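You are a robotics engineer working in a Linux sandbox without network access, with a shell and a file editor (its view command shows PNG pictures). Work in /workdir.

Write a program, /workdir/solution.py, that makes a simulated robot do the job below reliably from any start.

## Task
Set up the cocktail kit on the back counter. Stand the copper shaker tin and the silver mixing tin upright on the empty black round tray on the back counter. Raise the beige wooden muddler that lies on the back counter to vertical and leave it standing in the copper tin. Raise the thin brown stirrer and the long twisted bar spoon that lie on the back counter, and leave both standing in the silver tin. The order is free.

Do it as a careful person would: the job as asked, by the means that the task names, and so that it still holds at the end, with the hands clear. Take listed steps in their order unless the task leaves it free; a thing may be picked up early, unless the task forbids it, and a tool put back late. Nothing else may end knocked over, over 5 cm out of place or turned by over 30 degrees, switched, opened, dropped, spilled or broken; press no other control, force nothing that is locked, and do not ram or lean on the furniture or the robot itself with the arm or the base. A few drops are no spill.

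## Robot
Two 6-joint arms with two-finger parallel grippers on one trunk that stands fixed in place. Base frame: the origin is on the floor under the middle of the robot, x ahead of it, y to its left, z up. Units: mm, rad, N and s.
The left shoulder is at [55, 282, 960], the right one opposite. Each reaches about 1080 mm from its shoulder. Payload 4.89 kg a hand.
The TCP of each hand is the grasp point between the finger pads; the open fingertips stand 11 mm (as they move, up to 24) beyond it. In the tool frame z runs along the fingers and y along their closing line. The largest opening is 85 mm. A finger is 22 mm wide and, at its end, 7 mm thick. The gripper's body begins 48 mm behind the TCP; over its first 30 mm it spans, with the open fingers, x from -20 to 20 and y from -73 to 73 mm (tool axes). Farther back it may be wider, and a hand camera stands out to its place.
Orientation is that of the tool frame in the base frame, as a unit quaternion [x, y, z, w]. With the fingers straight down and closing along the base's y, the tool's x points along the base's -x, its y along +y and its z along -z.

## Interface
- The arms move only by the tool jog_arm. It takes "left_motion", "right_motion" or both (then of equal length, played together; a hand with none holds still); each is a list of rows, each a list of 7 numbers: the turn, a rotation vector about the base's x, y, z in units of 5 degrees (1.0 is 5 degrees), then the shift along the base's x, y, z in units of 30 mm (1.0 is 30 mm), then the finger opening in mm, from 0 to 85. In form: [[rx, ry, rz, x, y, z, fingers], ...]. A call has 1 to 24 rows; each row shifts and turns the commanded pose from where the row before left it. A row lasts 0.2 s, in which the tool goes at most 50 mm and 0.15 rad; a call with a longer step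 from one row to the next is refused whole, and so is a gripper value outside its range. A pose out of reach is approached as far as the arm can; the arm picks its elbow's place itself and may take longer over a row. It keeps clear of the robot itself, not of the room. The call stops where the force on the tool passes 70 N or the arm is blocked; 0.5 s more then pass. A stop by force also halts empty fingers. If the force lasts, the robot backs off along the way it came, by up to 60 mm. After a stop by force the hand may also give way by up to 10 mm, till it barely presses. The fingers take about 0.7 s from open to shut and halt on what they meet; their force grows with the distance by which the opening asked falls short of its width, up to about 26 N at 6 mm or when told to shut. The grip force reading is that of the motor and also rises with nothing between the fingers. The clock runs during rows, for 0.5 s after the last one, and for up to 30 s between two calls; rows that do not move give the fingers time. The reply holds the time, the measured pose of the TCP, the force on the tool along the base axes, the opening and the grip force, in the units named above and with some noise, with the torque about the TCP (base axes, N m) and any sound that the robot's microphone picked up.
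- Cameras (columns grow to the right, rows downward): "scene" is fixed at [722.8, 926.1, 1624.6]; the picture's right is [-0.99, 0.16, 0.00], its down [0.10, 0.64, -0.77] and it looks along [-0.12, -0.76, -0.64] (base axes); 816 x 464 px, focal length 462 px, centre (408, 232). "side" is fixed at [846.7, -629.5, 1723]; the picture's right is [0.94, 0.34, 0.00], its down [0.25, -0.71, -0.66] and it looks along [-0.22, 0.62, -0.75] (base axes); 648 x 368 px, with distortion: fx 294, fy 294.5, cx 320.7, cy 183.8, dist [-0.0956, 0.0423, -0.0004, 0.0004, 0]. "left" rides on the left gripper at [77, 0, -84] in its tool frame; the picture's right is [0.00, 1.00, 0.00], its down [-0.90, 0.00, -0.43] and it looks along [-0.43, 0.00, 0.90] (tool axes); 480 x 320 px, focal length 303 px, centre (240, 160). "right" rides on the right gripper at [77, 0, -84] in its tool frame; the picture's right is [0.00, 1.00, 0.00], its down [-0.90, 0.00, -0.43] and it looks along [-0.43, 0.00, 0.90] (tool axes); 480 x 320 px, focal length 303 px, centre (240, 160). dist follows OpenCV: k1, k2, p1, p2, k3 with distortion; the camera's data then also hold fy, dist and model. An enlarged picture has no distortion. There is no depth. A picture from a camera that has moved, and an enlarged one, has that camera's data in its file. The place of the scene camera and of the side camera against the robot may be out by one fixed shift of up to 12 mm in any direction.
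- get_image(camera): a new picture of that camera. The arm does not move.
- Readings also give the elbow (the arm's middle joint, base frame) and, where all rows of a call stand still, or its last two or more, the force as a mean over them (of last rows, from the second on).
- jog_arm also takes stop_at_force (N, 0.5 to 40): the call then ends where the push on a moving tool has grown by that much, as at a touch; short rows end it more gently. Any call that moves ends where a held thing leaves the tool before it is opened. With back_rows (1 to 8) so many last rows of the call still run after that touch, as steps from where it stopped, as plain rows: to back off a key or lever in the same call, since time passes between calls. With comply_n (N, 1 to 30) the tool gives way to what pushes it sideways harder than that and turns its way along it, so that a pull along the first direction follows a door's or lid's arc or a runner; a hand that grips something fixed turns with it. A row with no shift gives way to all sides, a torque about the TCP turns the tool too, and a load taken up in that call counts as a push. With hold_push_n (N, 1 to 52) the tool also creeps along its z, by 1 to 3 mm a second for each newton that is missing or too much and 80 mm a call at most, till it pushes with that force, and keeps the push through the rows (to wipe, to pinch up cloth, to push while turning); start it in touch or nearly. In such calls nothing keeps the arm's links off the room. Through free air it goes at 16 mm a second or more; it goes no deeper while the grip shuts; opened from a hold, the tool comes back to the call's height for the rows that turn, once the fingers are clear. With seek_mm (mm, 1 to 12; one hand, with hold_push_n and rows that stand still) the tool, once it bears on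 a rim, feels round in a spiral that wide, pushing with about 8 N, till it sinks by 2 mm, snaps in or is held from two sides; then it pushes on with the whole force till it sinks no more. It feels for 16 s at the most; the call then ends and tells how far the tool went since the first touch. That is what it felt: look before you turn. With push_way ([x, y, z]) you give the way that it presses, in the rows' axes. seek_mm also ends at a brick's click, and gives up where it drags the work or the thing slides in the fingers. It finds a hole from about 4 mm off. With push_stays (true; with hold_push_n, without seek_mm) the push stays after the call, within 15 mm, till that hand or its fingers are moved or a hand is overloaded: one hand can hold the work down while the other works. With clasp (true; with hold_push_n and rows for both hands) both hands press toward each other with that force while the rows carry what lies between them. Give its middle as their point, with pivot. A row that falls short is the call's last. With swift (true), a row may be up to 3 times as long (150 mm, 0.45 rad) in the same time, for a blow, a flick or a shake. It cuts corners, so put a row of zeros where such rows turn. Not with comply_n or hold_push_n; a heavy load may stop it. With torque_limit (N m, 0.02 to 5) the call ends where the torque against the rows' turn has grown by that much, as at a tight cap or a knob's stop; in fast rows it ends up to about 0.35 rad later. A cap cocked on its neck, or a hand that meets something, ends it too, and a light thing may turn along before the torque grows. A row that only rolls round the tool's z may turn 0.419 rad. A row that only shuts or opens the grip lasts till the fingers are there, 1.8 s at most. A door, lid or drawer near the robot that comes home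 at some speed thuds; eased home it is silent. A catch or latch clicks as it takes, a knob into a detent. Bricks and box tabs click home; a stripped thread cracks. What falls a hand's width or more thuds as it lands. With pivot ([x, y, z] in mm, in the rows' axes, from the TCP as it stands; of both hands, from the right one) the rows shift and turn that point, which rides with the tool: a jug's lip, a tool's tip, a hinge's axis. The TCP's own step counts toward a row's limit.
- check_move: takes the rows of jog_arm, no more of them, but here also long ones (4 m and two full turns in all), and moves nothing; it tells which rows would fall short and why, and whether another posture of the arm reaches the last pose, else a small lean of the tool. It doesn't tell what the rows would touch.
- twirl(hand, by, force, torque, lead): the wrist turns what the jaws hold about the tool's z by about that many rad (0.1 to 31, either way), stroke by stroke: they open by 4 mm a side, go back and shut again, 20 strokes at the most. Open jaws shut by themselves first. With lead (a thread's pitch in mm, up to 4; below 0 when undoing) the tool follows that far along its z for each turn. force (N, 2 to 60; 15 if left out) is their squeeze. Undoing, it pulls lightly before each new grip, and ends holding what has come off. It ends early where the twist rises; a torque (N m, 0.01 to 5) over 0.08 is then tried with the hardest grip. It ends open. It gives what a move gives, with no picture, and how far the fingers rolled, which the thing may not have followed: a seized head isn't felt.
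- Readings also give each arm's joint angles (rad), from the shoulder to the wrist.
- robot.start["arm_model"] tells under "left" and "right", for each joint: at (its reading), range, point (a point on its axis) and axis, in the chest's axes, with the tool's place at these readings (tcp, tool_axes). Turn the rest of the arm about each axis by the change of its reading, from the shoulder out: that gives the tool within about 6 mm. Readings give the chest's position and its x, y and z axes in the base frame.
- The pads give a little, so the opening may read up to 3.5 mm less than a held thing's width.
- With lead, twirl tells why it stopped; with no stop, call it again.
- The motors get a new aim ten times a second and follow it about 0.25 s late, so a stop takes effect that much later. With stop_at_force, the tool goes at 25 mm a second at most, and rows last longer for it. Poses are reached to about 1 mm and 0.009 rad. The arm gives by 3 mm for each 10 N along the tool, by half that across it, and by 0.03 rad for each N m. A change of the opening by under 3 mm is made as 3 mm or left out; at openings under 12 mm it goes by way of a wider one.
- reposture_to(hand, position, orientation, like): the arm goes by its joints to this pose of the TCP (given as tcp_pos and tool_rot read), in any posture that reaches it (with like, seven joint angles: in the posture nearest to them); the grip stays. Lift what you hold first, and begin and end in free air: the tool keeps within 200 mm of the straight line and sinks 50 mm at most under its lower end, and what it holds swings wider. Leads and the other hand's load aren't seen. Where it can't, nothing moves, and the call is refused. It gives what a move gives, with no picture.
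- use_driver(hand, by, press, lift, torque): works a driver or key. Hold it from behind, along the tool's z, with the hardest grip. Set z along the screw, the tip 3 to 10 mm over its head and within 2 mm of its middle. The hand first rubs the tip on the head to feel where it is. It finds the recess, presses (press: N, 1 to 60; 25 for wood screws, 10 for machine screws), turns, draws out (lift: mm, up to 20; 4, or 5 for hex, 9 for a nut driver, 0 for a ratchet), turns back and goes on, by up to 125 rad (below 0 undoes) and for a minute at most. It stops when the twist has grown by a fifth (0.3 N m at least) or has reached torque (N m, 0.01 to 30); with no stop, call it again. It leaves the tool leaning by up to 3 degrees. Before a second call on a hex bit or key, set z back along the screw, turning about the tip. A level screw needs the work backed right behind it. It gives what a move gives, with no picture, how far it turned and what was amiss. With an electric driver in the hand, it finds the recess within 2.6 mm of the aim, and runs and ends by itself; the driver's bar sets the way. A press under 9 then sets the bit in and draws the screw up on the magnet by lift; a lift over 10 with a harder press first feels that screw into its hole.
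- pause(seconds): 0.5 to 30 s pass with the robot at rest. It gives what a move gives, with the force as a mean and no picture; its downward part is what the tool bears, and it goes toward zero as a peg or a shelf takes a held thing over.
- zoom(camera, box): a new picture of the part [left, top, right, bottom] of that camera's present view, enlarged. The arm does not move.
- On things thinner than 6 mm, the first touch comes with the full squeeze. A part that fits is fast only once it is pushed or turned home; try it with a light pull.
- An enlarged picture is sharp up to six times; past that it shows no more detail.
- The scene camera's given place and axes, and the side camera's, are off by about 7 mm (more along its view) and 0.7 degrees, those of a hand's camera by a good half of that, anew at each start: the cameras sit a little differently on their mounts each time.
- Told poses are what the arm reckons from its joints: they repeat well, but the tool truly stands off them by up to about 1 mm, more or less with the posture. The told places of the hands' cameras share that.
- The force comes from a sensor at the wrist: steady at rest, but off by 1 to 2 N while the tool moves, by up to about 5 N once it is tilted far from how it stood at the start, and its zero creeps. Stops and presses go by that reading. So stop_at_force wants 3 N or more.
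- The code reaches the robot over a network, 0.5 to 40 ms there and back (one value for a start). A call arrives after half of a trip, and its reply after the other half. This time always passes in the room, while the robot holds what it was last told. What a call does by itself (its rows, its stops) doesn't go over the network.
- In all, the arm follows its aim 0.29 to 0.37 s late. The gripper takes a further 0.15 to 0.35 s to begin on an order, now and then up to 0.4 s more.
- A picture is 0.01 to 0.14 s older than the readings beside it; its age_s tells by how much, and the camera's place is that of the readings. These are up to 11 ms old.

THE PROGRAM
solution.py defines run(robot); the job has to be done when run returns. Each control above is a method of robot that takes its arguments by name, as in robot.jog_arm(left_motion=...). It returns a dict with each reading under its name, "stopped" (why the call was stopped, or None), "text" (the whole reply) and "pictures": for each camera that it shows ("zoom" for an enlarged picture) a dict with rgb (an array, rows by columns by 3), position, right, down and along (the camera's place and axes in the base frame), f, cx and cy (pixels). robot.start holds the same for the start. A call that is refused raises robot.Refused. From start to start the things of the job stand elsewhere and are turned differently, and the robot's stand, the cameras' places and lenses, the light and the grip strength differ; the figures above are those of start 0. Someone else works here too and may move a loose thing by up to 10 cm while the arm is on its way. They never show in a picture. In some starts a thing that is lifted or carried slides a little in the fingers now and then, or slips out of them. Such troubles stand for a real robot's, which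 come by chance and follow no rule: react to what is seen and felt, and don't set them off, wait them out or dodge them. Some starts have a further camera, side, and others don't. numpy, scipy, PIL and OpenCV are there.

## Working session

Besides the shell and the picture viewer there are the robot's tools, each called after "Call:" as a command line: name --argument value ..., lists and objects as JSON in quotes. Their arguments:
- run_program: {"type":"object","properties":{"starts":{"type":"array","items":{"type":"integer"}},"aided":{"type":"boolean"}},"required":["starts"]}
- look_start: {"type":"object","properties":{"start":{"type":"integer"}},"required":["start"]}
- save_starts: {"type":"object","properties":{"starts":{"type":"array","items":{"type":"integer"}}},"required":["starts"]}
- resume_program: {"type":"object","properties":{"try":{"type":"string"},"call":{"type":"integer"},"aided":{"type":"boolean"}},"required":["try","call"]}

Start 0 reads:
clock: 0.0
left_tcp_pos: [386.3, 275.3, 1284.1]
left_tool_rot: [0.0, 1.0, 0.0, 0.0]
left_force: [0.0, 0.0, 0.0]
left_torque: [0.0, 0.0, 0.0]
left_finger_gap: 85.3
left_grip_force: 0.1
left_joint angles: [0.033, -0.302, 0.0, 1.452, 1.148, 1.571, 0.033]
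left_elbow: [-67.0, 417.0, 1366.2]
right_tcp_pos: [378.2, -86.9, 1261.2]
right_tool_rot: [0.0, 1.0, 0.0, 0.0]
right_force: [0.0, 0.0, 0.0]
right_torque: [0.0, 0.0, 0.0]
right_finger_gap: 85.3
right_grip_force: 0.0
right_joint angles: [0.513, -0.077, 0.0, 1.339, 1.262, 1.571, 0.513]
right_elbow: [27.8, -430.1, 1384.0]
chest position: [-0.0, -0.0, 960.0]
chest axes: [[1.0, 0.0, 0.0], [0.0, 1.0, 0.0], [0.0, 0.0, 1.0]]
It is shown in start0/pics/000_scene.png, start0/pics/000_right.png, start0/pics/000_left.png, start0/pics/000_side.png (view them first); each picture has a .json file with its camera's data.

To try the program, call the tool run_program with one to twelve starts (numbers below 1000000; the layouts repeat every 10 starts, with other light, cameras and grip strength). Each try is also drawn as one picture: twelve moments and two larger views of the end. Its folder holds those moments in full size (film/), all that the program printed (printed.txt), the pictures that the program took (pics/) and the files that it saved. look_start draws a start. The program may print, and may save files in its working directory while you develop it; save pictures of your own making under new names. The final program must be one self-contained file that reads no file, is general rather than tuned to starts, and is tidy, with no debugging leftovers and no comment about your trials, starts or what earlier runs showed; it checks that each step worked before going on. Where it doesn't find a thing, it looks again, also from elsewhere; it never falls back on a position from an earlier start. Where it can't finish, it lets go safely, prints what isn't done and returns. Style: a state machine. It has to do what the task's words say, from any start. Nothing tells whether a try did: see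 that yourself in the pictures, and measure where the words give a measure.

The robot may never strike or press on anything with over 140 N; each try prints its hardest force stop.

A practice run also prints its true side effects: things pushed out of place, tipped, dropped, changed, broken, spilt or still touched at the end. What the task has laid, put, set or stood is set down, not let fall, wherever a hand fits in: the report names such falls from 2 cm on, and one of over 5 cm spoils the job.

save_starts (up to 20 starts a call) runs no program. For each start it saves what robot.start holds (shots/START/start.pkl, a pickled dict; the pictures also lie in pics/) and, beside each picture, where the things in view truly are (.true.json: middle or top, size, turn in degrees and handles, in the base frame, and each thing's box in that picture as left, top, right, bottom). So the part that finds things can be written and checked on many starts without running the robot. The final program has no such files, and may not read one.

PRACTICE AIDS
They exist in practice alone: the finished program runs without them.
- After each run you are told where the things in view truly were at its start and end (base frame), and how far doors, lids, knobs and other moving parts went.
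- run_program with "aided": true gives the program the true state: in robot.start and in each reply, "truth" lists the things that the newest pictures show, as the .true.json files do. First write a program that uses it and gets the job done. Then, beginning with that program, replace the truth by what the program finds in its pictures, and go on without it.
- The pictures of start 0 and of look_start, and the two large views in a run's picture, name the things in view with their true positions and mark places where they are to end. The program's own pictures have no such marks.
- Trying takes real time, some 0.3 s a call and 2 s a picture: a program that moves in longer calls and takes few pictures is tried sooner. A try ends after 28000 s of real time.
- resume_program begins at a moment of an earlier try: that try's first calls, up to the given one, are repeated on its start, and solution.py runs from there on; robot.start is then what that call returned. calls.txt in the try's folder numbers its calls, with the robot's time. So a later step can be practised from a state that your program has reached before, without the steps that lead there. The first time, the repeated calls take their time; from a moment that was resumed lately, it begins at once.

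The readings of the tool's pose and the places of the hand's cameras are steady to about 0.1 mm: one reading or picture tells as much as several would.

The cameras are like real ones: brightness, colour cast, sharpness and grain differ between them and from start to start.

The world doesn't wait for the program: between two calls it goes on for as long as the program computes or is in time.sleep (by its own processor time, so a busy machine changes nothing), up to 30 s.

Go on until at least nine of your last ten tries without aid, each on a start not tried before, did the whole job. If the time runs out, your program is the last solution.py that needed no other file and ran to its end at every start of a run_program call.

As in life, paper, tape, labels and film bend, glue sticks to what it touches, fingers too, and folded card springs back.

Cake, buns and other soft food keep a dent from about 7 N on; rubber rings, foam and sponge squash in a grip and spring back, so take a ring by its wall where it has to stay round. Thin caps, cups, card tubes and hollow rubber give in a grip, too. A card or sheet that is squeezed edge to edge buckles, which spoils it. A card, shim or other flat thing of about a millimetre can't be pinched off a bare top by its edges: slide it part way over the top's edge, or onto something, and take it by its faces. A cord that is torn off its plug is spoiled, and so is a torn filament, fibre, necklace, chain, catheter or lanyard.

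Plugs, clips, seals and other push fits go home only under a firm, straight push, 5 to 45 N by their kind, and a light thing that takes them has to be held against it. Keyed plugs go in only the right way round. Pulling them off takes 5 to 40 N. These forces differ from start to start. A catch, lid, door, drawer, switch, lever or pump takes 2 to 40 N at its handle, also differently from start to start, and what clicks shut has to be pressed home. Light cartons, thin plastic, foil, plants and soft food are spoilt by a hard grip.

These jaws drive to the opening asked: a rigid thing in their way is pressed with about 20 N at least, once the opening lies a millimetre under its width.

```bash
cd /workdir; ls -laR . | head -50; for f in start0/pics/*.json; do echo $f; cat $f; echo; done; nproc; free -g; python3 -V; pip list 2>/dev/null
```

```text
.:
total 16
drwxr-xr-x  4 agent agent 4096 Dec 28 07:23 .
drwxr-xr-x 22 root  root  4096 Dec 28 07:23 ..
drwxr-xr-x  2 agent agent 4096 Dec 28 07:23 pics
drwxr-xr-x  3 agent agent 4096 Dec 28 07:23 start0

./pics:
total 8
drwxr-xr-x 2 agent agent 4096 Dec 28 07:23 .
drwxr-xr-x 4 agent agent 4096 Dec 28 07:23 ..

./start0:
total 12
drwxr-xr-x 3 agent agent 4096 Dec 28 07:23 .
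drwxr-xr-x 4 agent agent 4096 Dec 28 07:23 ..
drwxr-xr-x 2 agent agent 4096 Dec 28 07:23 pics

./start0/pics:
total 1292
drwxr-xr-x 2 agent agent   4096 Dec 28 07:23 .
drwxr-xr-x 3 agent agent   4096 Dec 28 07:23 ..
-rw-r--r-- 1 agent agent    193 Jan  1  1970 000_left.json
-rw-r--r-- 1 agent agent 205731 Jan  1  1970 000_left.png
-rw-r--r-- 1 agent agent    190 Jan  1  1970 000_right.json
-rw-r--r-- 1 agent agent 195949 Jan  1  1970 000_right.png
-rw-r--r-- 1 agent agent    196 Jan  1  1970 000_scene.json
-rw-r--r-- 1 agent agent 578331 Jan  1  1970 000_scene.png
-rw-r--r-- 1 agent agent    273 Jan  1  1970 000_side.json
-rw-r--r-- 1 agent agent 307454 Jan  1  1970 000_side.png
start0/pics/000_left.json
{"position": [309.2, 275.7, 1367.9], "right": [0.0002, 1.0, 0.0002], "down": [0.9025, -0.0003, 0.4307], "along": [0.4307, 0.0002, -0.9025], "f": 303.2, "cx": 240.0, "cy": 160.0, "age_s": 0.037}
start0/pics/000_right.json
{"position": [300.1, -87.3, 1346.2], "right": [-0.0001, 1.0, 0.0002], "down": [0.9024, 0.0, 0.4309], "along": [0.4309, 0.0002, -0.9024], "f": 303.2, "cx": 240.0, "cy": 160.0, "age_s": 0.044}
start0/pics/000_scene.json
{"position": [722.8, 926.1, 1624.6], "right": [-0.9875, 0.1577, 0.0], "down": [0.1015, 0.6354, -0.7655], "along": [-0.1207, -0.7559, -0.6435], "f": 462.4, "cx": 408.0, "cy": 232.0, "age_s": 0.076}
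start0/pics/000_side.json
{"position": [846.7, -629.5, 1723.0], "right": [0.9419, 0.336, 0.0], "down": [0.2518, -0.7059, -0.662], "along": [-0.2224, 0.6235, -0.7495], "f": 294.0, "cx": 320.7, "cy": 183.8, "fy": 294.5, "dist": [-0.0956, 0.0423, -0.0004, 0.0004, 0], "model": "radial", "age_s": 0.087}
2
               total        used        free      shared  buff/cache   available
Mem:               3           0           3           0           0           3
Swap:              0           0           0
Python 3.13.15
```

View /workdir/start0/pics/000_scene.png

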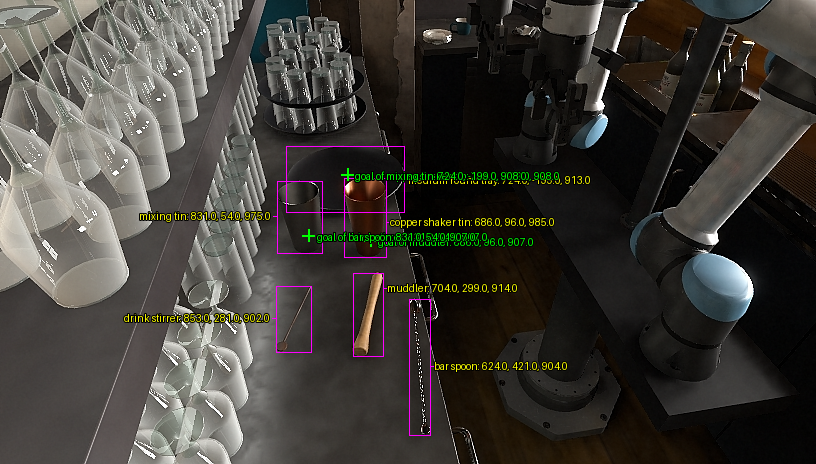

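View /workdir/start0/pics/000_right.png

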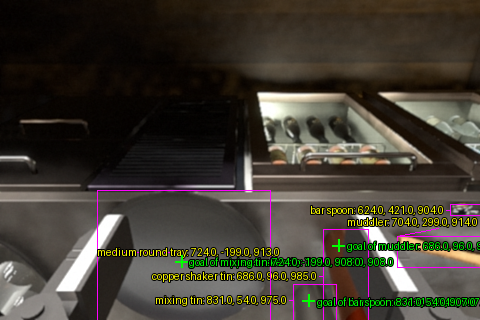

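View /workdir/start0/pics/000_left.png

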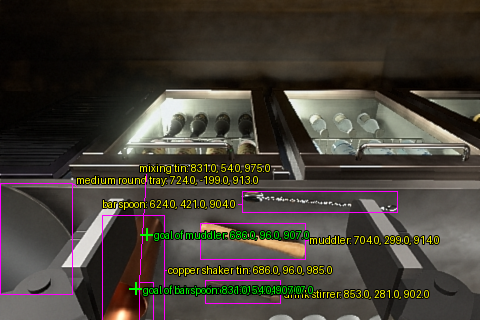

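View /workdir/start0/pics/000_side.png

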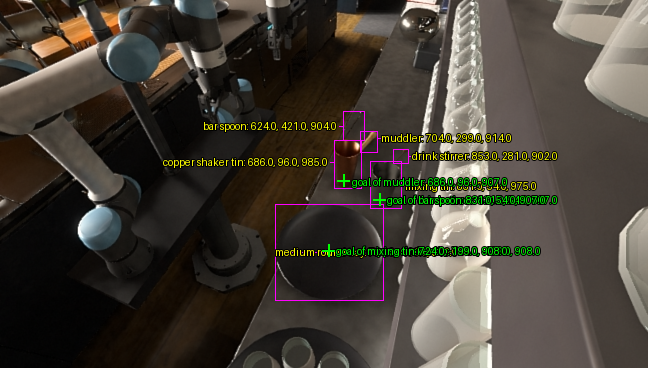

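Call:
save_starts --starts '[0,1,2,3,4,5,6,7,8,9,10,11,12,13,14,15,16,17,18,19]'

```text
shots/0: start.pkl, pics/000_scene.true.json, pics/000_right.true.json, pics/000_left.true.json, pics/000_side.true.json
shots/1: start.pkl, pics/000_scene.true.json, pics/000_right.true.json, pics/000_left.true.json, pics/000_side.true.json
shots/2: start.pkl, pics/000_scene.true.json, pics/000_right.true.json, pics/000_left.true.json, pics/000_side.true.json
shots/3: start.pkl, pics/000_scene.true.json, pics/000_right.true.json, pics/000_left.true.json, pics/000_side.true.json
shots/4: start.pkl, pics/000_scene.true.json, pics/000_right.true.json, pics/000_left.true.json, pics/000_side.true.json
shots/5: start.pkl, pics/000_scene.true.json, pics/000_right.true.json, pics/000_left.true.json, pics/000_side.true.json
shots/6: start.pkl, pics/000_scene.true.json, pics/000_right.true.json, pics/000_left.true.json, pics/000_side.true.json
shots/7: start.pkl, pics/000_scene.true.json, pics/000_right.true.json, pics/000_left.true.json, pics/000_side.true.json
shots/8: start.pkl, pics/000_scene.true.json, pics/000_right.true.json, pics/000_left.true.json, pics/000_side.true.json
shots/9: start.pkl, pics/000_scene.true.json, pics/000_right.true.json, pics/000_left.true.json, pics/000_side.true.json
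shots/10: start.pkl, pics/000_scene.true.json, pics/000_right.true.json, pics/000_left.true.json, pics/000_side.true.json
shots/11: start.pkl, pics/000_scene.true.json, pics/000_right.true.json, pics/000_left.true.json, pics/000_side.true.json
shots/12: start.pkl, pics/000_scene.true.json, pics/000_right.true.json, pics/000_left.true.json, pics/000_side.true.json
shots/13: start.pkl, pics/000_scene.true.json, pics/000_right.true.json, pics/000_left.true.json, pics/000_side.true.json
shots/14: start.pkl, pics/000_scene.true.json, pics/000_right.true.json, pics/000_left.true.json, pics/000_side.true.json
shots/15: start.pkl, pics/000_scene.true.json, pics/000_right.true.json, pics/000_left.true.json, pics/000_side.true.json
shots/16: start.pkl, pics/000_scene.true.json, pics/000_right.true.json, pics/000_left.true.json, pics/000_side.true.json
shots/17: start.pkl, pics/000_scene.true.json, pics/000_right.true.json, pics/000_left.true.json, pics/000_side.true.json
shots/18: start.pkl, pics/000_scene.true.json, pics/000_right.true.json, pics/000_left.true.json, pics/000_side.true.json
shots/19: start.pkl, pics/000_scene.true.json, pics/000_right.true.json, pics/000_left.true.json, pics/000_side.true.json
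```

```bash
cd /workdir; ls shots/0 shots/0/pics; cat shots/0/pics/000_scene.true.json; echo; python3 -c "
import pickle,pprint
d=pickle.load(open('shots/0/start.pkl','rb'))
for k,v in d.items():
    if k=='pictures':
        for c,p in v.items(): print(c,{a:(b if a!='rgb' else b.shape) for a,b in p.items()})
    else: print(k); pprint.pprint(v,width=200)
"; python3 -c "import scipy,cv2,numpy,PIL;print(scipy.__version__,cv2.__version__,numpy.__version__,PIL.__version__)"; python3 -c "import matplotlib"; python3 -c "import torch"; python3 -c "import sklearn"; which gcc g++ cc
```

```text
shots/0:
pics
start.pkl

shots/0/pics:
000_left.json
000_left.png
000_left.true.json
000_right.json
000_right.png
000_right.true.json
000_scene.json
000_scene.png
000_scene.true.json
000_side.json
000_side.png
000_side.true.json
{"time_s": 0.0, "things": [{"name": "copper shaker tin", "centre": [686.0, 96.0, 985.0], "size": [90.0, 90.0, 170.0], "yaw": -62.0, "tilt": 0, "foot_top_z": [900.0, 1070.0], "box": [344, 178, 386, 257]}, {"name": "medium round tray", "centre": [724.0, -199.0, 913.0], "size": [330.0, 322.0, 27.0], "yaw": 91.0, "tilt": 0, "foot_top_z": [900.0, 927.0], "box": [286, 146, 404, 212]}, {"name": "mixing tin", "centre": [831.0, 54.0, 975.0], "size": [92.0, 92.0, 150.0], "yaw": -70.0, "tilt": 0, "foot_top_z": [900.0, 1050.0], "box": [277, 181, 322, 253]}, {"name": "muddler", "centre": [704.0, 299.0, 914.0], "size": [205.0, 28.0, 28.0], "yaw": 74.0, "tilt": 0, "foot_top_z": [900.0, 928.0], "handles": [[693.0, 260.0, 912.0]], "box": [353, 273, 383, 356]}, {"name": "drink stirrer", "centre": [853.0, 281.0, 902.0], "size": [171.0, 22.0, 4.0], "yaw": 70.0, "tilt": 0, "foot_top_z": [900.0, 904.0], "box": [276, 286, 311, 352]}, {"name": "bar spoon", "centre": [624.0, 421.0, 904.0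], "size": [290.0, 24.0, 7.0], "yaw": -96.0, "tilt": 0, "foot_top_z": [900.0, 907.0], "handles": [[628.0, 464.0, 903.0]], "box": [409, 299, 430, 435]}]}
stopped
None
text
('clock: 0.0\n'
 'left_tcp_pos: [386.3, 275.3, 1284.1]\n'
 'left_tool_rot: [0.0, 1.0, 0.0, 0.0]\n'
 'left_force: [0.0, 0.0, 0.0]\n'
 'left_torque: [0.0, 0.0, 0.0]\n'
 'left_finger_gap: 85.3\n'
 'left_grip_force: 0.1\n'
 'left_joint angles: [0.033, -0.302, 0.0, 1.452, 1.148, 1.571, 0.033]\n'
 'left_elbow: [-67.0, 417.0, 1366.2]\n'
 'right_tcp_pos: [378.2, -86.9, 1261.2]\n'
 'right_tool_rot: [0.0, 1.0, 0.0, 0.0]\n'
 'right_force: [0.0, 0.0, 0.0]\n'
 'right_torque: [0.0, 0.0, 0.0]\n'
 'right_finger_gap: 85.3\n'
 'right_grip_force: 0.0\n'
 'right_joint angles: [0.513, -0.077, 0.0, 1.339, 1.262, 1.571, 0.513]\n'
 'right_elbow: [27.8, -430.1, 1384.0]\n'
 'chest position: [-0.0, -0.0, 960.0]\n'
 'chest axes: [[1.0, 0.0, 0.0], [0.0, 1.0, 0.0], [0.0, 0.0, 1.0]]')
clock
0.0
left_tcp_pos
[386.3, 275.3, 1284.1]
left_tool_rot
[0.0, 1.0, 0.0, 0.0]
left_force
[0.0, 0.0, 0.0]
left_torque
[0.0, 0.0, 0.0]
left_finger_gap
85.3
left_grip_force
0.1
left_joint angles
[0.033, -0.302, 0.0, 1.452, 1.148, 1.571, 0.033]
left_elbow
[-67.0, 417.0, 1366.2]
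right_tcp_pos
[378.2, -86.9, 1261.2]
right_tool_rot
[0.0, 1.0, 0.0, 0.0]
right_force
[0.0, 0.0, 0.0]
right_torque
[0.0, 0.0, 0.0]
right_finger_gap
85.3
right_grip_force
0.0
right_joint angles
[0.513, -0.077, 0.0, 1.339, 1.262, 1.571, 0.513]
right_elbow
[27.8, -430.1, 1384.0]
chest position
[-0.0, -0.0, 960.0]
chest axes
[[1.0, 0.0, 0.0], [0.0, 1.0, 0.0], [0.0, 0.0, 1.0]]
scene {'position': array([ 722.8,  926.1, 1624.6]), 'right': array([-0.9875,  0.1577,  0.    ]), 'down': array([ 0.1015,  0.6354, -0.7655]), 'along': array([-0.1207, -0.7559, -0.6435]), 'f': 462.4, 'cx': 408.0, 'cy': 232.0, 'age_s': 0.076, 'rgb': (464, 816, 3)}
right {'position': array([ 300.1,  -87.3, 1346.2]), 'right': array([-1.e-04,  1.e+00,  2.e-04]), 'down': array([0.9024, 0.    , 0.4309]), 'along': array([ 4.309e-01,  2.000e-04, -9.024e-01]), 'f': 303.2, 'cx': 240.0, 'cy': 160.0, 'age_s': 0.044, 'rgb': (320, 480, 3)}
left {'position': array([ 309.2,  275.7, 1367.9]), 'right': array([2.e-04, 1.e+00, 2.e-04]), 'down': array([ 9.025e-01, -3.000e-04,  4.307e-01]), 'along': array([ 4.307e-01,  2.000e-04, -9.025e-01]), 'f': 303.2, 'cx': 240.0, 'cy': 160.0, 'age_s': 0.037, 'rgb': (320, 480, 3)}
side {'position': array([ 846.7, -629.5, 1723. ]), 'right': array([0.9419, 0.336 , 0.    ]), 'down': array([ 0.2518, -0.7059, -0.662 ]), 'along': array([-0.2224,  0.6235, -0.7495]), 'f': 294.0, 'cx': 320.7, 'cy': 183.8, 'fy': 294.5, 'dist': array([-0.0956,  0.0423, -0.0004,  0.0004,  0.    ]), 'model': 'radial', 'age_s': 0.087, 'rgb': (368, 648, 3)}
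arm_model
{'left': {'at': [0.03281, -0.30264, 0.0, 1.45176, 1.14912, 1.57062, 0.03299],
          'axis': [[0.0, 0.0, -1.0], [0.0328, 0.9995, 0.0], [0.0, 0.0, 0.0], [0.0328, 0.9995, 0.0], [-0.0328, -0.9995, 0.0], [0.9995, -0.0328, 0.0], [0.0, 0.0001, 1.0]],
          'point': [[60.0, 420.0, 0.0], [55.5, 282.1, 0.0], [55.5, 282.1, 0.0], [-66.8, 417.2, 405.7], [290.7, 405.4, 566.1], [286.5, 278.5, 566.1], [386.5, 275.2, 466.1]],
          'range': [[-2.96706, 2.96706], [-1.65806, 1.95477], [0.0, 0.0], [0.03491, 2.86234], [-1.15192, 4.76475], [-2.96706, 2.96706], [-3.05433, 3.05433]],
          'slides': [False, False, False, False, False, False, False],
          'tcp': [386.5, 275.2, 324.1],
          'tool_axes': [[-1.0, -0.0001, 0.0], [-0.0001, 1.0, -0.0001], [0.0, -0.0001, -1.0]]},
 'right': {'at': [0.5133, -0.07679, 0.0, 1.33797, 1.26135, 1.57115, 0.5133],
           'axis': [[0.0, 0.0, 1.0], [-0.491, 0.8711, 0.0], [0.0, 0.0, 0.0], [-0.491, 0.8711, 0.0], [0.491, -0.8711, 0.0], [-0.8711, -0.491, -0.0001], [0.0003, -0.0002, -1.0]],
           'point': [[60.0, -420.0, 0.0], [-7.8, -299.8, 0.0], [-7.8, -299.8, 0.0], [28.2, -429.9, 423.7], [353.4, -246.6, 543.2], [291.0, -136.0, 543.2], [378.2, -86.9, 443.2]],
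           'range': [[-2.96706, 2.96706], [-1.65806, 1.95477], [0.0, 0.0], [0.03491, 2.86234], [-1.15192, 4.76475], [-2.96706, 2.96706], [-3.05433, 3.05433]],
           'slides': [False, False, False, False, False, False, False],
           'tcp': [378.2, -86.9, 301.1],
           'tool_axes': [[-1.0, 0.0, -0.0003], [0.0, 1.0, -0.0002], [0.0003, -0.0002, -1.0]]}}
1.16.1 4.12.0 2.3.5 12.3.0Traceback (most recent call last):
  File "<string>", line 1, in <module>
    import matplotlib
ModuleNotFoundError: No module named 'matplotlib'
Traceback (most recent call last):
  File "<string>", line 1, in <module>
    import torch
ModuleNotFoundError: No module named 'torch'
Traceback (most recent call last):
  File "<string>", line 1, in <module>
    import sklearn
ModuleNotFoundError: No module named 'sklearn'
which: no gcc in (/usr/local/sbin:/usr/local/bin:/usr/sbin:/usr/bin:/sbin:/bin)
which: no g++ in (/usr/local/sbin:/usr/local/bin:/usr/sbin:/usr/bin:/sbin:/bin)
which: no cc in (/usr/local/sbin:/usr/local/bin:/usr/sbin:/usr/bin:/sbin:/bin)
```

```bash
cd /workdir; cat > summ.py <<'E'
import pickle,json,glob,sys
for s in range(20):
    d=pickle.load(open(f'shots/{s}/start.pkl','rb'))
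    T={}
    for f in glob.glob(f'shots/{s}/pics/*.true.json'):
        for t in json.load(open(f))['things']: T[t['name']]=t
    print('==',s,list(d['pictures']),d['left_tcp_pos'],d['right_tcp_pos'],d['chest position'])
    for c in ('scene','side'):
        if c in d['pictures']:
            p=d['pictures'][c]; print('   ',c,p['position'],p['along'],p['f'],p['rgb'].shape,p.get('dist'))
    for n in sorted(T):
        t=T[n]; print('   ',n,t['centre'],t['size'],t['yaw'],t['tilt'],t['foot_top_z'],t.get('handles'))
E
python3 summ.py
```

```text
== 0 ['scene', 'right', 'left', 'side'] [386.3, 275.3, 1284.1] [378.2, -86.9, 1261.2] [-0.0, -0.0, 960.0]
    scene [ 722.8  926.1 1624.6] [-0.1207 -0.7559 -0.6435] 462.4 (464, 816, 3) None
    side [ 846.7 -629.5 1723. ] [-0.2224  0.6235 -0.7495] 294.0 (368, 648, 3) [-0.0956  0.0423 -0.0004  0.0004  0.    ]
    bar spoon [624.0, 421.0, 904.0] [290.0, 24.0, 7.0] -96.0 0 [900.0, 907.0] [[628.0, 464.0, 903.0]]
    copper shaker tin [686.0, 96.0, 985.0] [90.0, 90.0, 170.0] -62.0 0 [900.0, 1070.0] None
    drink stirrer [853.0, 281.0, 902.0] [171.0, 22.0, 4.0] 70.0 0 [900.0, 904.0] None
    medium round tray [724.0, -199.0, 913.0] [330.0, 322.0, 27.0] 91.0 0 [900.0, 927.0] None
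    mixing tin [831.0, 54.0, 975.0] [92.0, 92.0, 150.0] -70.0 0 [900.0, 1050.0] None
    muddler [704.0, 299.0, 914.0] [205.0, 28.0, 28.0] 74.0 0 [900.0, 928.0] [[693.0, 260.0, 912.0]]
== 1 ['scene', 'right', 'left', 'side'] [337.2, 192.6, 1349.4] [363.8, -135.6, 1261.2] [-0.1, 0.1, 960.0]
    scene [ 578.3  624.4 1844.9] [-0.0743 -0.5762 -0.814 ] 435.9 (464, 816, 3) None
    side [  30.8 1318.6 2049.2] [ 0.331  -0.7494 -0.5735] 456.7 (368, 648, 3) [-0.0956  0.0423 -0.0004  0.0004  0.    ]
    bar spoon [660.0, 250.0, 904.0] [290.0, 24.0, 7.0] -90.0 0 [900.0, 907.0] [[660.0, 293.0, 903.0]]
    copper shaker tin [567.0, 70.0, 985.0] [90.0, 90.0, 170.0] -124.0 0 [900.0, 1070.0] None
    drink stirrer [721.0, 320.0, 902.0] [171.0, 22.0, 4.0] 84.0 0 [900.0, 904.0] None
    medium round tray [636.0, -351.0, 913.0] [330.0, 322.0, 27.0] 3.0 0 [900.0, 927.0] None
    mixing tin [704.0, 16.0, 975.0] [92.0, 92.0, 150.0] 77.0 0 [900.0, 1050.0] None
    muddler [581.0, 267.0, 914.0] [205.0, 28.0, 28.0] -94.0 0 [900.0, 928.0] [[584.0, 308.0, 912.0]]
== 2 ['scene', 'right', 'left', 'side'] [433.5, 354.7, 1285.0] [384.1, -53.6, 1261.3] [0.0, 0.2, 960.0]
    scene [ 689.7  737.  1776.3] [-0.1327 -0.6153 -0.7771] 464.2 (464, 816, 3) None
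    side [ 791.2 -592.  1776.1] [-0.1963  0.5858 -0.7863] 279.2 (368, 648, 3) [-0.0956  0.0423 -0.0004  0.0004  0.    ]
    bar spoon [710.0, 300.0, 904.0] [290.0, 24.0, 7.0] -90.0 0 [900.0, 907.0] [[710.0, 343.0, 903.0]]
    copper shaker tin [631.0, 52.0, 985.0] [90.0, 90.0, 170.0] 164.0 0 [900.0, 1070.0] None
    drink stirrer [799.0, 312.0, 902.0] [171.0, 22.0, 4.0] 81.0 0 [900.0, 904.0] None
    medium round tray [693.0, -197.0, 913.0] [330.0, 322.0, 27.0] 94.0 0 [900.0, 927.0] None
    mixing tin [811.0, 114.0, 975.0] [92.0, 92.0, 150.0] 167.0 0 [900.0, 1050.0] None
    muddler [597.0, 396.0, 914.0] [205.0, 28.0, 28.0] 94.0 0 [900.0, 928.0] [[600.0, 355.0, 912.0]]
== 3 ['scene', 'right', 'left', 'side'] [412.3, 235.6, 1261.6] [370.5, -116.2, 1260.4] [0.2, -0.1, 960.0]
    scene [ 669.7  701.4 1850.3] [-0.1242 -0.5508 -0.8253] 413.7 (464, 816, 3) None
    side [ 701.7 -588.3 1849.8] [-0.1372  0.5046 -0.8524] 302.2 (368, 648, 3) [-0.0956  0.0423 -0.0004  0.0004  0.    ]
    bar spoon [643.0, 398.0, 904.0] [290.0, 24.0, 7.0] -90.0 0 [900.0, 907.0] [[643.0, 441.0, 903.0]]
    copper shaker tin [598.0, 28.0, 985.0] [90.0, 90.0, 170.0] -42.0 0 [900.0, 1070.0] None
    drink stirrer [745.0, 360.0, 902.0] [171.0, 22.0, 4.0] 116.0 0 [900.0, 904.0] None
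    medium round tray [665.0, -270.0, 913.0] [330.0, 322.0, 27.0] -90.0 0 [900.0, 927.0] None
    mixing tin [762.0, 122.0, 975.0] [92.0, 92.0, 150.0] 7.0 0 [900.0, 1050.0] None
    muddler [537.0, 236.0, 914.0] [205.0, 28.0, 28.0] 106.0 0 [900.0, 928.0] [[548.0, 196.0, 912.0]]
== 4 ['scene', 'right', 'left', 'side'] [323.3, 214.4, 1340.4] [376.4, -95.4, 1261.3] [0.0, 0.2, 960.0]
    scene [ 621.3  646.2 1944.7] [-0.0812 -0.4948 -0.8652] 439.5 (464, 816, 3) None
    side [ 555.  -552.6 1944.9] [ 0.0653  0.5104 -0.8575] 323.4 (368, 648, 3) [-0.0956  0.0423 -0.0004  0.0004  0.    ]
    bar spoon [690.0, 209.0, 904.0] [290.0, 24.0, 7.0] 9.0 0 [900.0, 907.0] [[647.0, 202.0, 903.0]]
    copper shaker tin [626.0, 28.0, 985.0] [90.0, 90.0, 170.0] -64.0 0 [900.0, 1070.0] None
    drink stirrer [784.0, 352.0, 902.0] [171.0, 22.0, 4.0] 64.0 0 [900.0, 904.0] None
    medium round tray [680.0, -273.0, 913.0] [330.0, 322.0, 27.0] -3.0 0 [900.0, 927.0] None
    mixing tin [772.0, 9.0, 975.0] [92.0, 92.0, 150.0] -135.0 0 [900.0, 1050.0] None
    muddler [585.0, 434.0, 914.0] [205.0, 28.0, 28.0] 108.0 0 [900.0, 928.0] [[598.0, 395.0, 912.0]]
== 5 ['scene', 'right', 'left', 'side'] [476.7, 295.0, 1260.6] [385.4, -44.2, 1312.0] [0.0, 0.1, 959.9]
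    scene [ 763.2 -672.6 1735.1] [-0.1664  0.6349 -0.7545] 429.2 (464, 816, 3) None
    side [ 452.2  762.4 1704.6] [ 0.199  -0.6714 -0.7138] 334.9 (368, 648, 3) [-0.0956  0.0423 -0.0004  0.0004  0.    ]
    bar spoon [685.0, 434.0, 904.0] [290.0, 24.0, 7.0] -178.0 0 [900.0, 907.0] [[729.0, 435.0, 903.0]]
    copper shaker tin [589.0, 55.0, 985.0] [90.0, 90.0, 170.0] -156.0 0 [900.0, 1070.0] None
    drink stirrer [778.0, 302.0, 902.0] [171.0, 22.0, 4.0] 84.0 0 [900.0, 904.0] None
    medium round tray [715.0, -220.0, 913.0] [330.0, 322.0, 27.0] -90.0 0 [900.0, 927.0] None
    mixing tin [731.0, 114.0, 975.0] [92.0, 92.0, 150.0] -37.0 0 [900.0, 1050.0] None
    muddler [623.0, 236.0, 913.0] [205.0, 28.0, 28.0] -6.0 0 [899.0, 928.0] [[582.0, 240.0, 911.0]]
== 6 ['scene', 'right', 'left', 'side'] [355.4, 155.3, 1286.5] [364.3, -134.1, 1290.1] [0.3, -0.0, 959.9]
    scene [ 781.1 -647.1 1811.1] [-0.198   0.5536 -0.8089] 403.0 (464, 816, 3) None
    side [ 757.4  950.2 1648.3] [-0.156  -0.7414 -0.6527] 316.6 (368, 648, 3) [-0.0956  0.0423 -0.0004  0.0004  0.    ]
    bar spoon [694.0, 460.0, 904.0] [290.0, 24.0, 7.0] 80.0 0 [900.0, 907.0] [[687.0, 417.0, 903.0]]
    copper shaker tin [616.0, -8.0, 985.0] [90.0, 90.0, 170.0] 100.0 0 [900.0, 1070.0] None
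    drink stirrer [766.0, 161.0, 902.0] [171.0, 22.0, 4.0] 154.0 0 [900.0, 904.0] None
    medium round tray [715.0, -270.0, 913.0] [330.0, 322.0, 27.0] -90.0 0 [900.0, 927.0] None
    mixing tin [762.0, -24.0, 975.0] [92.0, 92.0, 150.0] -15.0 0 [900.0, 1050.0] None
    muddler [603.0, 158.0, 914.0] [205.0, 28.0, 28.0] -120.0 0 [900.0, 928.0] [[624.0, 193.0, 912.0]]
== 7 ['scene', 'right', 'left', 'side'] [352.3, 163.2, 1334.4] [362.6, -138.5, 1319.7] [-0.1, 0.0, 959.9]
    scene [ 770.7 -655.5 1805.3] [-0.2075  0.5709 -0.7944] 401.1 (464, 816, 3) None
    side [ 634.7  692.  1805.4] [-0.101  -0.6052 -0.7897] 326.4 (368, 648, 3) [-0.0956  0.0423 -0.0004  0.0004  0.    ]
    bar spoon [660.0, 300.0, 904.0] [290.0, 24.0, 7.0] -90.0 0 [900.0, 907.0] [[660.0, 343.0, 903.0]]
    copper shaker tin [598.0, -17.0, 985.0] [90.0, 90.0, 170.0] -165.0 0 [900.0, 1070.0] None
    drink stirrer [754.0, 214.0, 902.0] [171.0, 22.0, 4.0] -92.0 0 [900.0, 904.0] None
    medium round tray [665.0, -270.0, 913.0] [330.0, 322.0, 27.0] -90.0 0 [900.0, 927.0] None
    mixing tin [753.0, 18.0, 975.0] [92.0, 92.0, 150.0] -143.0 0 [900.0, 1050.0] None
    muddler [560.0, 244.0, 914.0] [205.0, 28.0, 28.0] 73.0 0 [900.0, 928.0] [[548.0, 205.0, 912.0]]
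== 8 ['scene', 'right', 'left', 'side'] [345.1, 178.1, 1303.7] [383.3, -63.4, 1261.6] [0.2, 0.0, 960.0]
    scene [ 649.9  939.  1711.2] [-0.0701 -0.716  -0.6946] 431.7 (464, 816, 3) None
    side [ 575.  -682.2 1805.4] [ 0.0899  0.6418 -0.7616] 331.5 (368, 648, 3) [-0.0956  0.0423 -0.0004  0.0004  0.    ]
    bar spoon [677.0, 507.0, 904.0] [290.0, 24.0, 7.0] -136.0 0 [900.0, 907.0] [[708.0, 537.0, 903.0]]
    copper shaker tin [638.0, 62.0, 985.0] [90.0, 90.0, 170.0] -21.0 0 [900.0, 1070.0] None
    drink stirrer [750.0, 329.0, 902.0] [171.0, 22.0, 4.0] 4.0 0 [900.0, 904.0] None
    medium round tray [715.0, -270.0, 913.0] [330.0, 322.0, 27.0] -90.0 0 [900.0, 927.0] None
    mixing tin [808.0, -4.0, 975.0] [92.0, 92.0, 150.0] -109.0 0 [900.0, 1050.0] None
    muddler [629.0, 212.0, 914.0] [205.0, 28.0, 28.0] 143.0 0 [900.0, 928.0] [[662.0, 187.0, 912.0]]
== 9 ['scene', 'right', 'left', 'side'] [414.6, 231.0, 1260.9] [364.0, -135.5, 1287.5] [0.0, 0.0, 959.8]
    scene [ 651.   913.3 1671.6] [-0.1324 -0.722  -0.6791] 433.4 (464, 816, 3) None
    side [  443.2 -1069.7  1852.3] [ 0.1499  0.7706 -0.6195] 456.7 (368, 648, 3) [-0.0956  0.0423 -0.0004  0.0004  0.    ]
    bar spoon [659.0, 432.0, 904.0] [290.0, 24.0, 7.0] -93.0 0 [900.0, 907.0] [[661.0, 475.0, 903.0]]
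    copper shaker tin [615.0, -31.0, 985.0] [90.0, 90.0, 170.0] 98.0 0 [900.0, 1070.0] None
    drink stirrer [600.0, 150.0, 902.0] [171.0, 22.0, 4.0] -162.0 0 [900.0, 904.0] None
    medium round tray [665.0, -270.0, 913.0] [330.0, 322.0, 27.0] -90.0 0 [900.0, 927.0] None
    mixing tin [747.0, 10.0, 975.0] [92.0, 92.0, 150.0] -73.0 0 [900.0, 1050.0] None
    muddler [545.0, 355.0, 914.0] [205.0, 28.0, 28.0] 69.0 0 [900.0, 928.0] [[530.0, 317.0, 912.0]]
== 10 ['scene', 'right', 'left', 'side'] [329.7, 205.9, 1335.4] [384.8, -52.8, 1261.4] [-0.1, 0.1, 960.1]
    scene [ 661.2 1262.6 1813.6] [-0.0507 -0.803  -0.5938] 637.4 (464, 816, 3) None
    side [  28.2  737.2 1634.1] [ 0.5977 -0.5504 -0.583 ] 422.2 (368, 648, 3) [-0.0956  0.0423 -0.0004  0.0004  0.    ]
    bar spoon [624.0, 421.0, 904.0] [290.0, 24.0, 7.0] -96.0 0 [900.0, 907.0] [[628.0, 464.0, 903.0]]
    copper shaker tin [686.0, 96.0, 985.0] [90.0, 90.0, 170.0] -62.0 0 [900.0, 1070.0] None
    drink stirrer [853.0, 281.0, 902.0] [171.0, 22.0, 4.0] 70.0 0 [900.0, 904.0] None
    medium round tray [724.0, -199.0, 913.0] [330.0, 322.0, 27.0] 91.0 0 [900.0, 927.0] None
    mixing tin [831.0, 54.0, 975.0] [92.0, 92.0, 150.0] -70.0 0 [900.0, 1050.0] None
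    muddler [704.0, 299.0, 914.0] [205.0, 28.0, 28.0] 74.0 0 [900.0, 928.0] [[693.0, 259.0, 912.0]]
== 11 ['scene', 'right', 'left', 'side'] [461.2, 317.7, 1261.0] [376.5, -94.6, 1261.0] [-0.1, -0.1, 960.2]
    scene [ 684.   611.7 1788.1] [-0.1174 -0.5905 -0.7984] 418.2 (464, 816, 3) None
    side [ 775.3 1122.4 2329.5] [-0.1285 -0.6374 -0.7597] 456.7 (368, 648, 3) [-0.0956  0.0423 -0.0004  0.0004  0.    ]
    bar spoon [660.0, 250.0, 904.0] [290.0, 24.0, 7.0] -90.0 0 [900.0, 907.0] [[660.0, 293.0, 903.0]]
    copper shaker tin [567.0, 70.0, 985.0] [90.0, 90.0, 170.0] -124.0 0 [900.0, 1070.0] None
    drink stirrer [721.0, 320.0, 902.0] [171.0, 22.0, 4.0] 84.0 0 [900.0, 904.0] None
    medium round tray [636.0, -351.0, 913.0] [330.0, 322.0, 27.0] 3.0 0 [900.0, 927.0] None
    mixing tin [704.0, 16.0, 975.0] [92.0, 92.0, 150.0] 77.0 0 [900.0, 1050.0] None
    muddler [581.0, 267.0, 914.0] [205.0, 28.0, 28.0] -94.0 0 [900.0, 928.0] [[584.0, 308.0, 912.0]]
    wine glass [866.0, 218.0, 1430.0] [82.0, 71.0, 210.0] -119.0 180 [1325.0, 1535.0] None
== 12 ['scene', 'right', 'left', 'side'] [433.6, 355.0, 1289.4] [383.7, -57.6, 1302.6] [-0.1, 0.2, 960.0]
    scene [ 660.8  933.2 2087.9] [-0.0648 -0.6042 -0.7942] 631.6 (464, 816, 3) None
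    side [ 264.3 -647.9 2155.1] [ 0.2755  0.503  -0.8192] 456.7 (368, 648, 3) [-0.0956  0.0423 -0.0004  0.0004  0.    ]
    bar spoon [710.0, 300.0, 904.0] [290.0, 24.0, 7.0] -90.0 0 [900.0, 907.0] [[710.0, 343.0, 903.0]]
    copper shaker tin [631.0, 52.0, 985.0] [90.0, 90.0, 170.0] 164.0 0 [900.0, 1070.0] None
    drink stirrer [799.0, 312.0, 902.0] [171.0, 22.0, 4.0] 81.0 0 [900.0, 904.0] None
    medium round tray [693.0, -197.0, 913.0] [330.0, 322.0, 27.0] 94.0 0 [900.0, 927.0] None
    mixing tin [811.0, 114.0, 975.0] [92.0, 92.0, 150.0] 167.0 0 [900.0, 1050.0] None
    muddler [597.0, 396.0, 914.0] [205.0, 28.0, 28.0] 94.0 0 [900.0, 928.0] [[600.0, 355.0, 912.0]]
== 13 ['scene', 'right', 'left', 'side'] [382.3, 280.9, 1322.1] [380.6, -76.8, 1323.6] [0.1, 0.1, 960.0]
    scene [ 739.4  767.3 1815.7] [-0.167  -0.6016 -0.7811] 434.1 (464, 816, 3) None
    side [ 662.9 -674.8 1815.7] [-0.0987  0.6131 -0.7838] 292.8 (368, 648, 3) [-0.0956  0.0423 -0.0004  0.0004  0.    ]
    bar spoon [643.0, 398.0, 904.0] [290.0, 24.0, 7.0] -90.0 0 [900.0, 907.0] [[643.0, 441.0, 903.0]]
    copper shaker tin [598.0, 28.0, 985.0] [90.0, 90.0, 170.0] -42.0 0 [900.0, 1070.0] None
    drink stirrer [745.0, 360.0, 902.0] [171.0, 22.0, 4.0] 116.0 0 [900.0, 904.0] None
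    medium round tray [665.0, -270.0, 913.0] [330.0, 322.0, 27.0] -90.0 0 [900.0, 927.0] None
    mixing tin [762.0, 122.0, 975.0] [92.0, 92.0, 150.0] 7.0 0 [900.0, 1050.0] None
    muddler [537.0, 236.0, 914.0] [205.0, 28.0, 28.0] 106.0 0 [900.0, 928.0] [[548.0, 196.0, 912.0]]
== 14 ['scene', 'right', 'left', 'side'] [481.6, 286.4, 1261.2] [380.0, -81.5, 1261.2] [0.0, -0.1, 960.0]
    scene [ 441.5 -523.4 1898.7] [ 0.2661  0.4727 -0.8401] 495.6 (464, 816, 3) None
    side [ 803.7  813.6 2182.4] [-0.1779 -0.5179 -0.8367] 427.3 (368, 648, 3) [-0.0956  0.0423 -0.0004  0.0004  0.    ]
    bar spoon [690.0, 209.0, 904.0] [290.0, 24.0, 7.0] 9.0 0 [900.0, 907.0] [[647.0, 202.0, 903.0]]
    copper shaker tin [626.0, 28.0, 985.0] [90.0, 90.0, 170.0] -64.0 0 [900.0, 1070.0] None
    drink stirrer [784.0, 352.0, 902.0] [171.0, 22.0, 4.0] 64.0 0 [900.0, 904.0] None
    medium round tray [680.0, -273.0, 913.0] [330.0, 322.0, 27.0] -3.0 0 [900.0, 927.0] None
    mixing tin [772.0, 9.0, 975.0] [92.0, 92.0, 150.0] -135.0 0 [900.0, 1050.0] None
    muddler [585.0, 434.0, 914.0] [205.0, 28.0, 28.0] 108.0 0 [900.0, 928.0] [[598.0, 395.0, 912.0]]
== 15 ['scene', 'right', 'left', 'side'] [319.1, 221.0, 1311.5] [376.7, -93.4, 1261.6] [0.0, -0.1, 960.1]
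    scene [ 598.6  620.1 1870.1] [-0.0719 -0.5255 -0.8477] 467.6 (464, 816, 3) None
    side [ 819.4 -511.4 1870. ] [-0.2079  0.4789 -0.8529] 280.0 (368, 648, 3) [-0.0956  0.0423 -0.0004  0.0004  0.    ]
    bar spoon [685.0, 434.0, 904.0] [290.0, 24.0, 7.0] -178.0 0 [900.0, 907.0] [[728.0, 435.0, 903.0]]
    copper shaker tin [589.0, 55.0, 985.0] [90.0, 90.0, 170.0] -156.0 0 [900.0, 1070.0] None
    drink stirrer [778.0, 302.0, 902.0] [171.0, 22.0, 4.0] 84.0 0 [900.0, 904.0] None
    medium round tray [715.0, -220.0, 913.0] [330.0, 322.0, 27.0] -90.0 0 [900.0, 927.0] None
    mixing tin [731.0, 114.0, 975.0] [92.0, 92.0, 150.0] -37.0 0 [900.0, 1050.0] None
    muddler [623.0, 236.0, 913.0] [205.0, 28.0, 28.0] -6.0 0 [899.0, 928.0] [[582.0, 240.0, 911.0]]
== 16 ['scene', 'right', 'left', 'side'] [335.0, 194.5, 1325.8] [365.6, -129.8, 1288.3] [0.1, -0.1, 960.0]
    scene [ 535.7 -686.3 1816. ] [ 0.1218  0.6434 -0.7558] 473.5 (464, 816, 3) None
    side [ 688.9  995.5 1620.2] [-0.1196 -0.7738 -0.6221] 327.5 (368, 648, 3) [-0.0956  0.0423 -0.0004  0.0004  0.    ]
    bar spoon [694.0, 460.0, 904.0] [290.0, 24.0, 7.0] 80.0 0 [900.0, 907.0] [[687.0, 417.0, 903.0]]
    copper shaker tin [616.0, -8.0, 985.0] [90.0, 90.0, 170.0] 100.0 0 [900.0, 1070.0] None
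    drink stirrer [766.0, 161.0, 902.0] [171.0, 22.0, 4.0] 154.0 0 [900.0, 904.0] None
    medium round tray [715.0, -270.0, 913.0] [330.0, 322.0, 27.0] -90.0 0 [900.0, 927.0] None
    mixing tin [762.0, -24.0, 975.0] [92.0, 92.0, 150.0] -15.0 0 [900.0, 1050.0] None
    muddler [603.0, 158.0, 914.0] [205.0, 28.0, 28.0] -120.0 0 [900.0, 928.0] [[624.0, 193.0, 912.0]]
== 17 ['scene', 'right', 'left', 'side'] [418.5, 223.1, 1261.2] [373.1, -107.9, 1261.9] [-0.1, -0.1, 960.0]
    scene [ 440.3  733.9 1699.9] [ 0.1127 -0.6927 -0.7124] 455.5 (464, 816, 3) None
    side [ 698.3 -724.9 1699.3] [-0.1353  0.6591 -0.7398] 311.7 (368, 648, 3) [-0.0956  0.0423 -0.0004  0.0004  0.    ]
    bar spoon [660.0, 300.0, 904.0] [290.0, 24.0, 7.0] -90.0 0 [900.0, 907.0] [[660.0, 343.0, 903.0]]
    copper shaker tin [598.0, -17.0, 985.0] [90.0, 90.0, 170.0] -165.0 0 [900.0, 1070.0] None
    drink stirrer [754.0, 214.0, 902.0] [171.0, 22.0, 4.0] -92.0 0 [900.0, 904.0] None
    medium round tray [665.0, -270.0, 913.0] [330.0, 322.0, 27.0] -90.0 0 [900.0, 927.0] None
    mixing tin [753.0, 18.0, 975.0] [92.0, 92.0, 150.0] -143.0 0 [900.0, 1050.0] None
    muddler [560.0, 244.0, 914.0] [205.0, 28.0, 28.0] 73.0 0 [900.0, 928.0] [[548.0, 205.0, 912.0]]
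== 18 ['scene', 'right', 'left', 'side'] [345.3, 177.4, 1321.9] [376.8, -93.2, 1261.5] [0.0, 0.1, 960.2]
    scene [ 630.3 -641.3 1860.9] [-0.0188  0.5851 -0.8107] 425.4 (464, 816, 3) None
    side [ 584.1 1065.1 2112.6] [ 0.0105 -0.6302 -0.7763] 404.3 (368, 648, 3) [-0.0956  0.0423 -0.0004  0.0004  0.    ]
    bar spoon [677.0, 507.0, 904.0] [290.0, 24.0, 7.0] -136.0 0 [900.0, 907.0] [[708.0, 537.0, 903.0]]
    copper shaker tin [638.0, 62.0, 985.0] [90.0, 90.0, 170.0] -21.0 0 [900.0, 1070.0] None
    drink stirrer [749.0, 329.0, 902.0] [171.0, 22.0, 4.0] 4.0 0 [900.0, 904.0] None
    medium round tray [715.0, -270.0, 913.0] [330.0, 322.0, 27.0] -90.0 0 [900.0, 927.0] None
    mixing tin [808.0, -4.0, 975.0] [92.0, 92.0, 150.0] -109.0 0 [900.0, 1050.0] None
    muddler [629.0, 212.0, 914.0] [205.0, 28.0, 28.0] 143.0 0 [900.0, 928.0] [[662.0, 187.0, 912.0]]
== 19 ['scene', 'right', 'left', 'side'] [419.1, 221.7, 1260.9] [373.3, -105.3, 1284.7] [-0.1, 0.1, 960.1]
    scene [ 422.6 -503.8 1929.6] [ 0.2596  0.4528 -0.853 ] 525.1 (464, 816, 3) None
    side [ 474.3  656.1 1929.3] [ 0.0386 -0.4983 -0.8662] 296.2 (368, 648, 3) [-0.0956  0.0423 -0.0004  0.0004  0.    ]
    bar spoon [659.0, 432.0, 904.0] [290.0, 24.0, 7.0] -93.0 0 [900.0, 907.0] [[661.0, 475.0, 903.0]]
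    copper shaker tin [615.0, -31.0, 985.0] [90.0, 90.0, 170.0] 98.0 0 [900.0, 1070.0] None
    drink stirrer [600.0, 150.0, 902.0] [171.0, 22.0, 4.0] -162.0 0 [900.0, 904.0] None
    medium round tray [665.0, -270.0, 913.0] [330.0, 322.0, 27.0] -90.0 0 [900.0, 927.0] None
    mixing tin [747.0, 10.0, 975.0] [92.0, 92.0, 150.0] -73.0 0 [900.0, 1050.0] None
    muddler [545.0, 355.0, 914.0] [205.0, 28.0, 28.0] 69.0 0 [900.0, 928.0] [[530.0, 317.0, 912.0]]
```

```bash
cd /workdir; mkdir -p v; python3 -c "
from PIL import Image
for k,rg in enumerate([range(0,6),range(6,12)]):
    M=Image.new('RGB',(816*2,464*3))
    for i,s in enumerate(rg):
        M.paste(Image.open(f'shots/{s}/pics/000_scene.png'),((i%2)*816,(i//2)*464))
    M.save(f'v/scene{k}.png')
"
```

```text
(no output)
```

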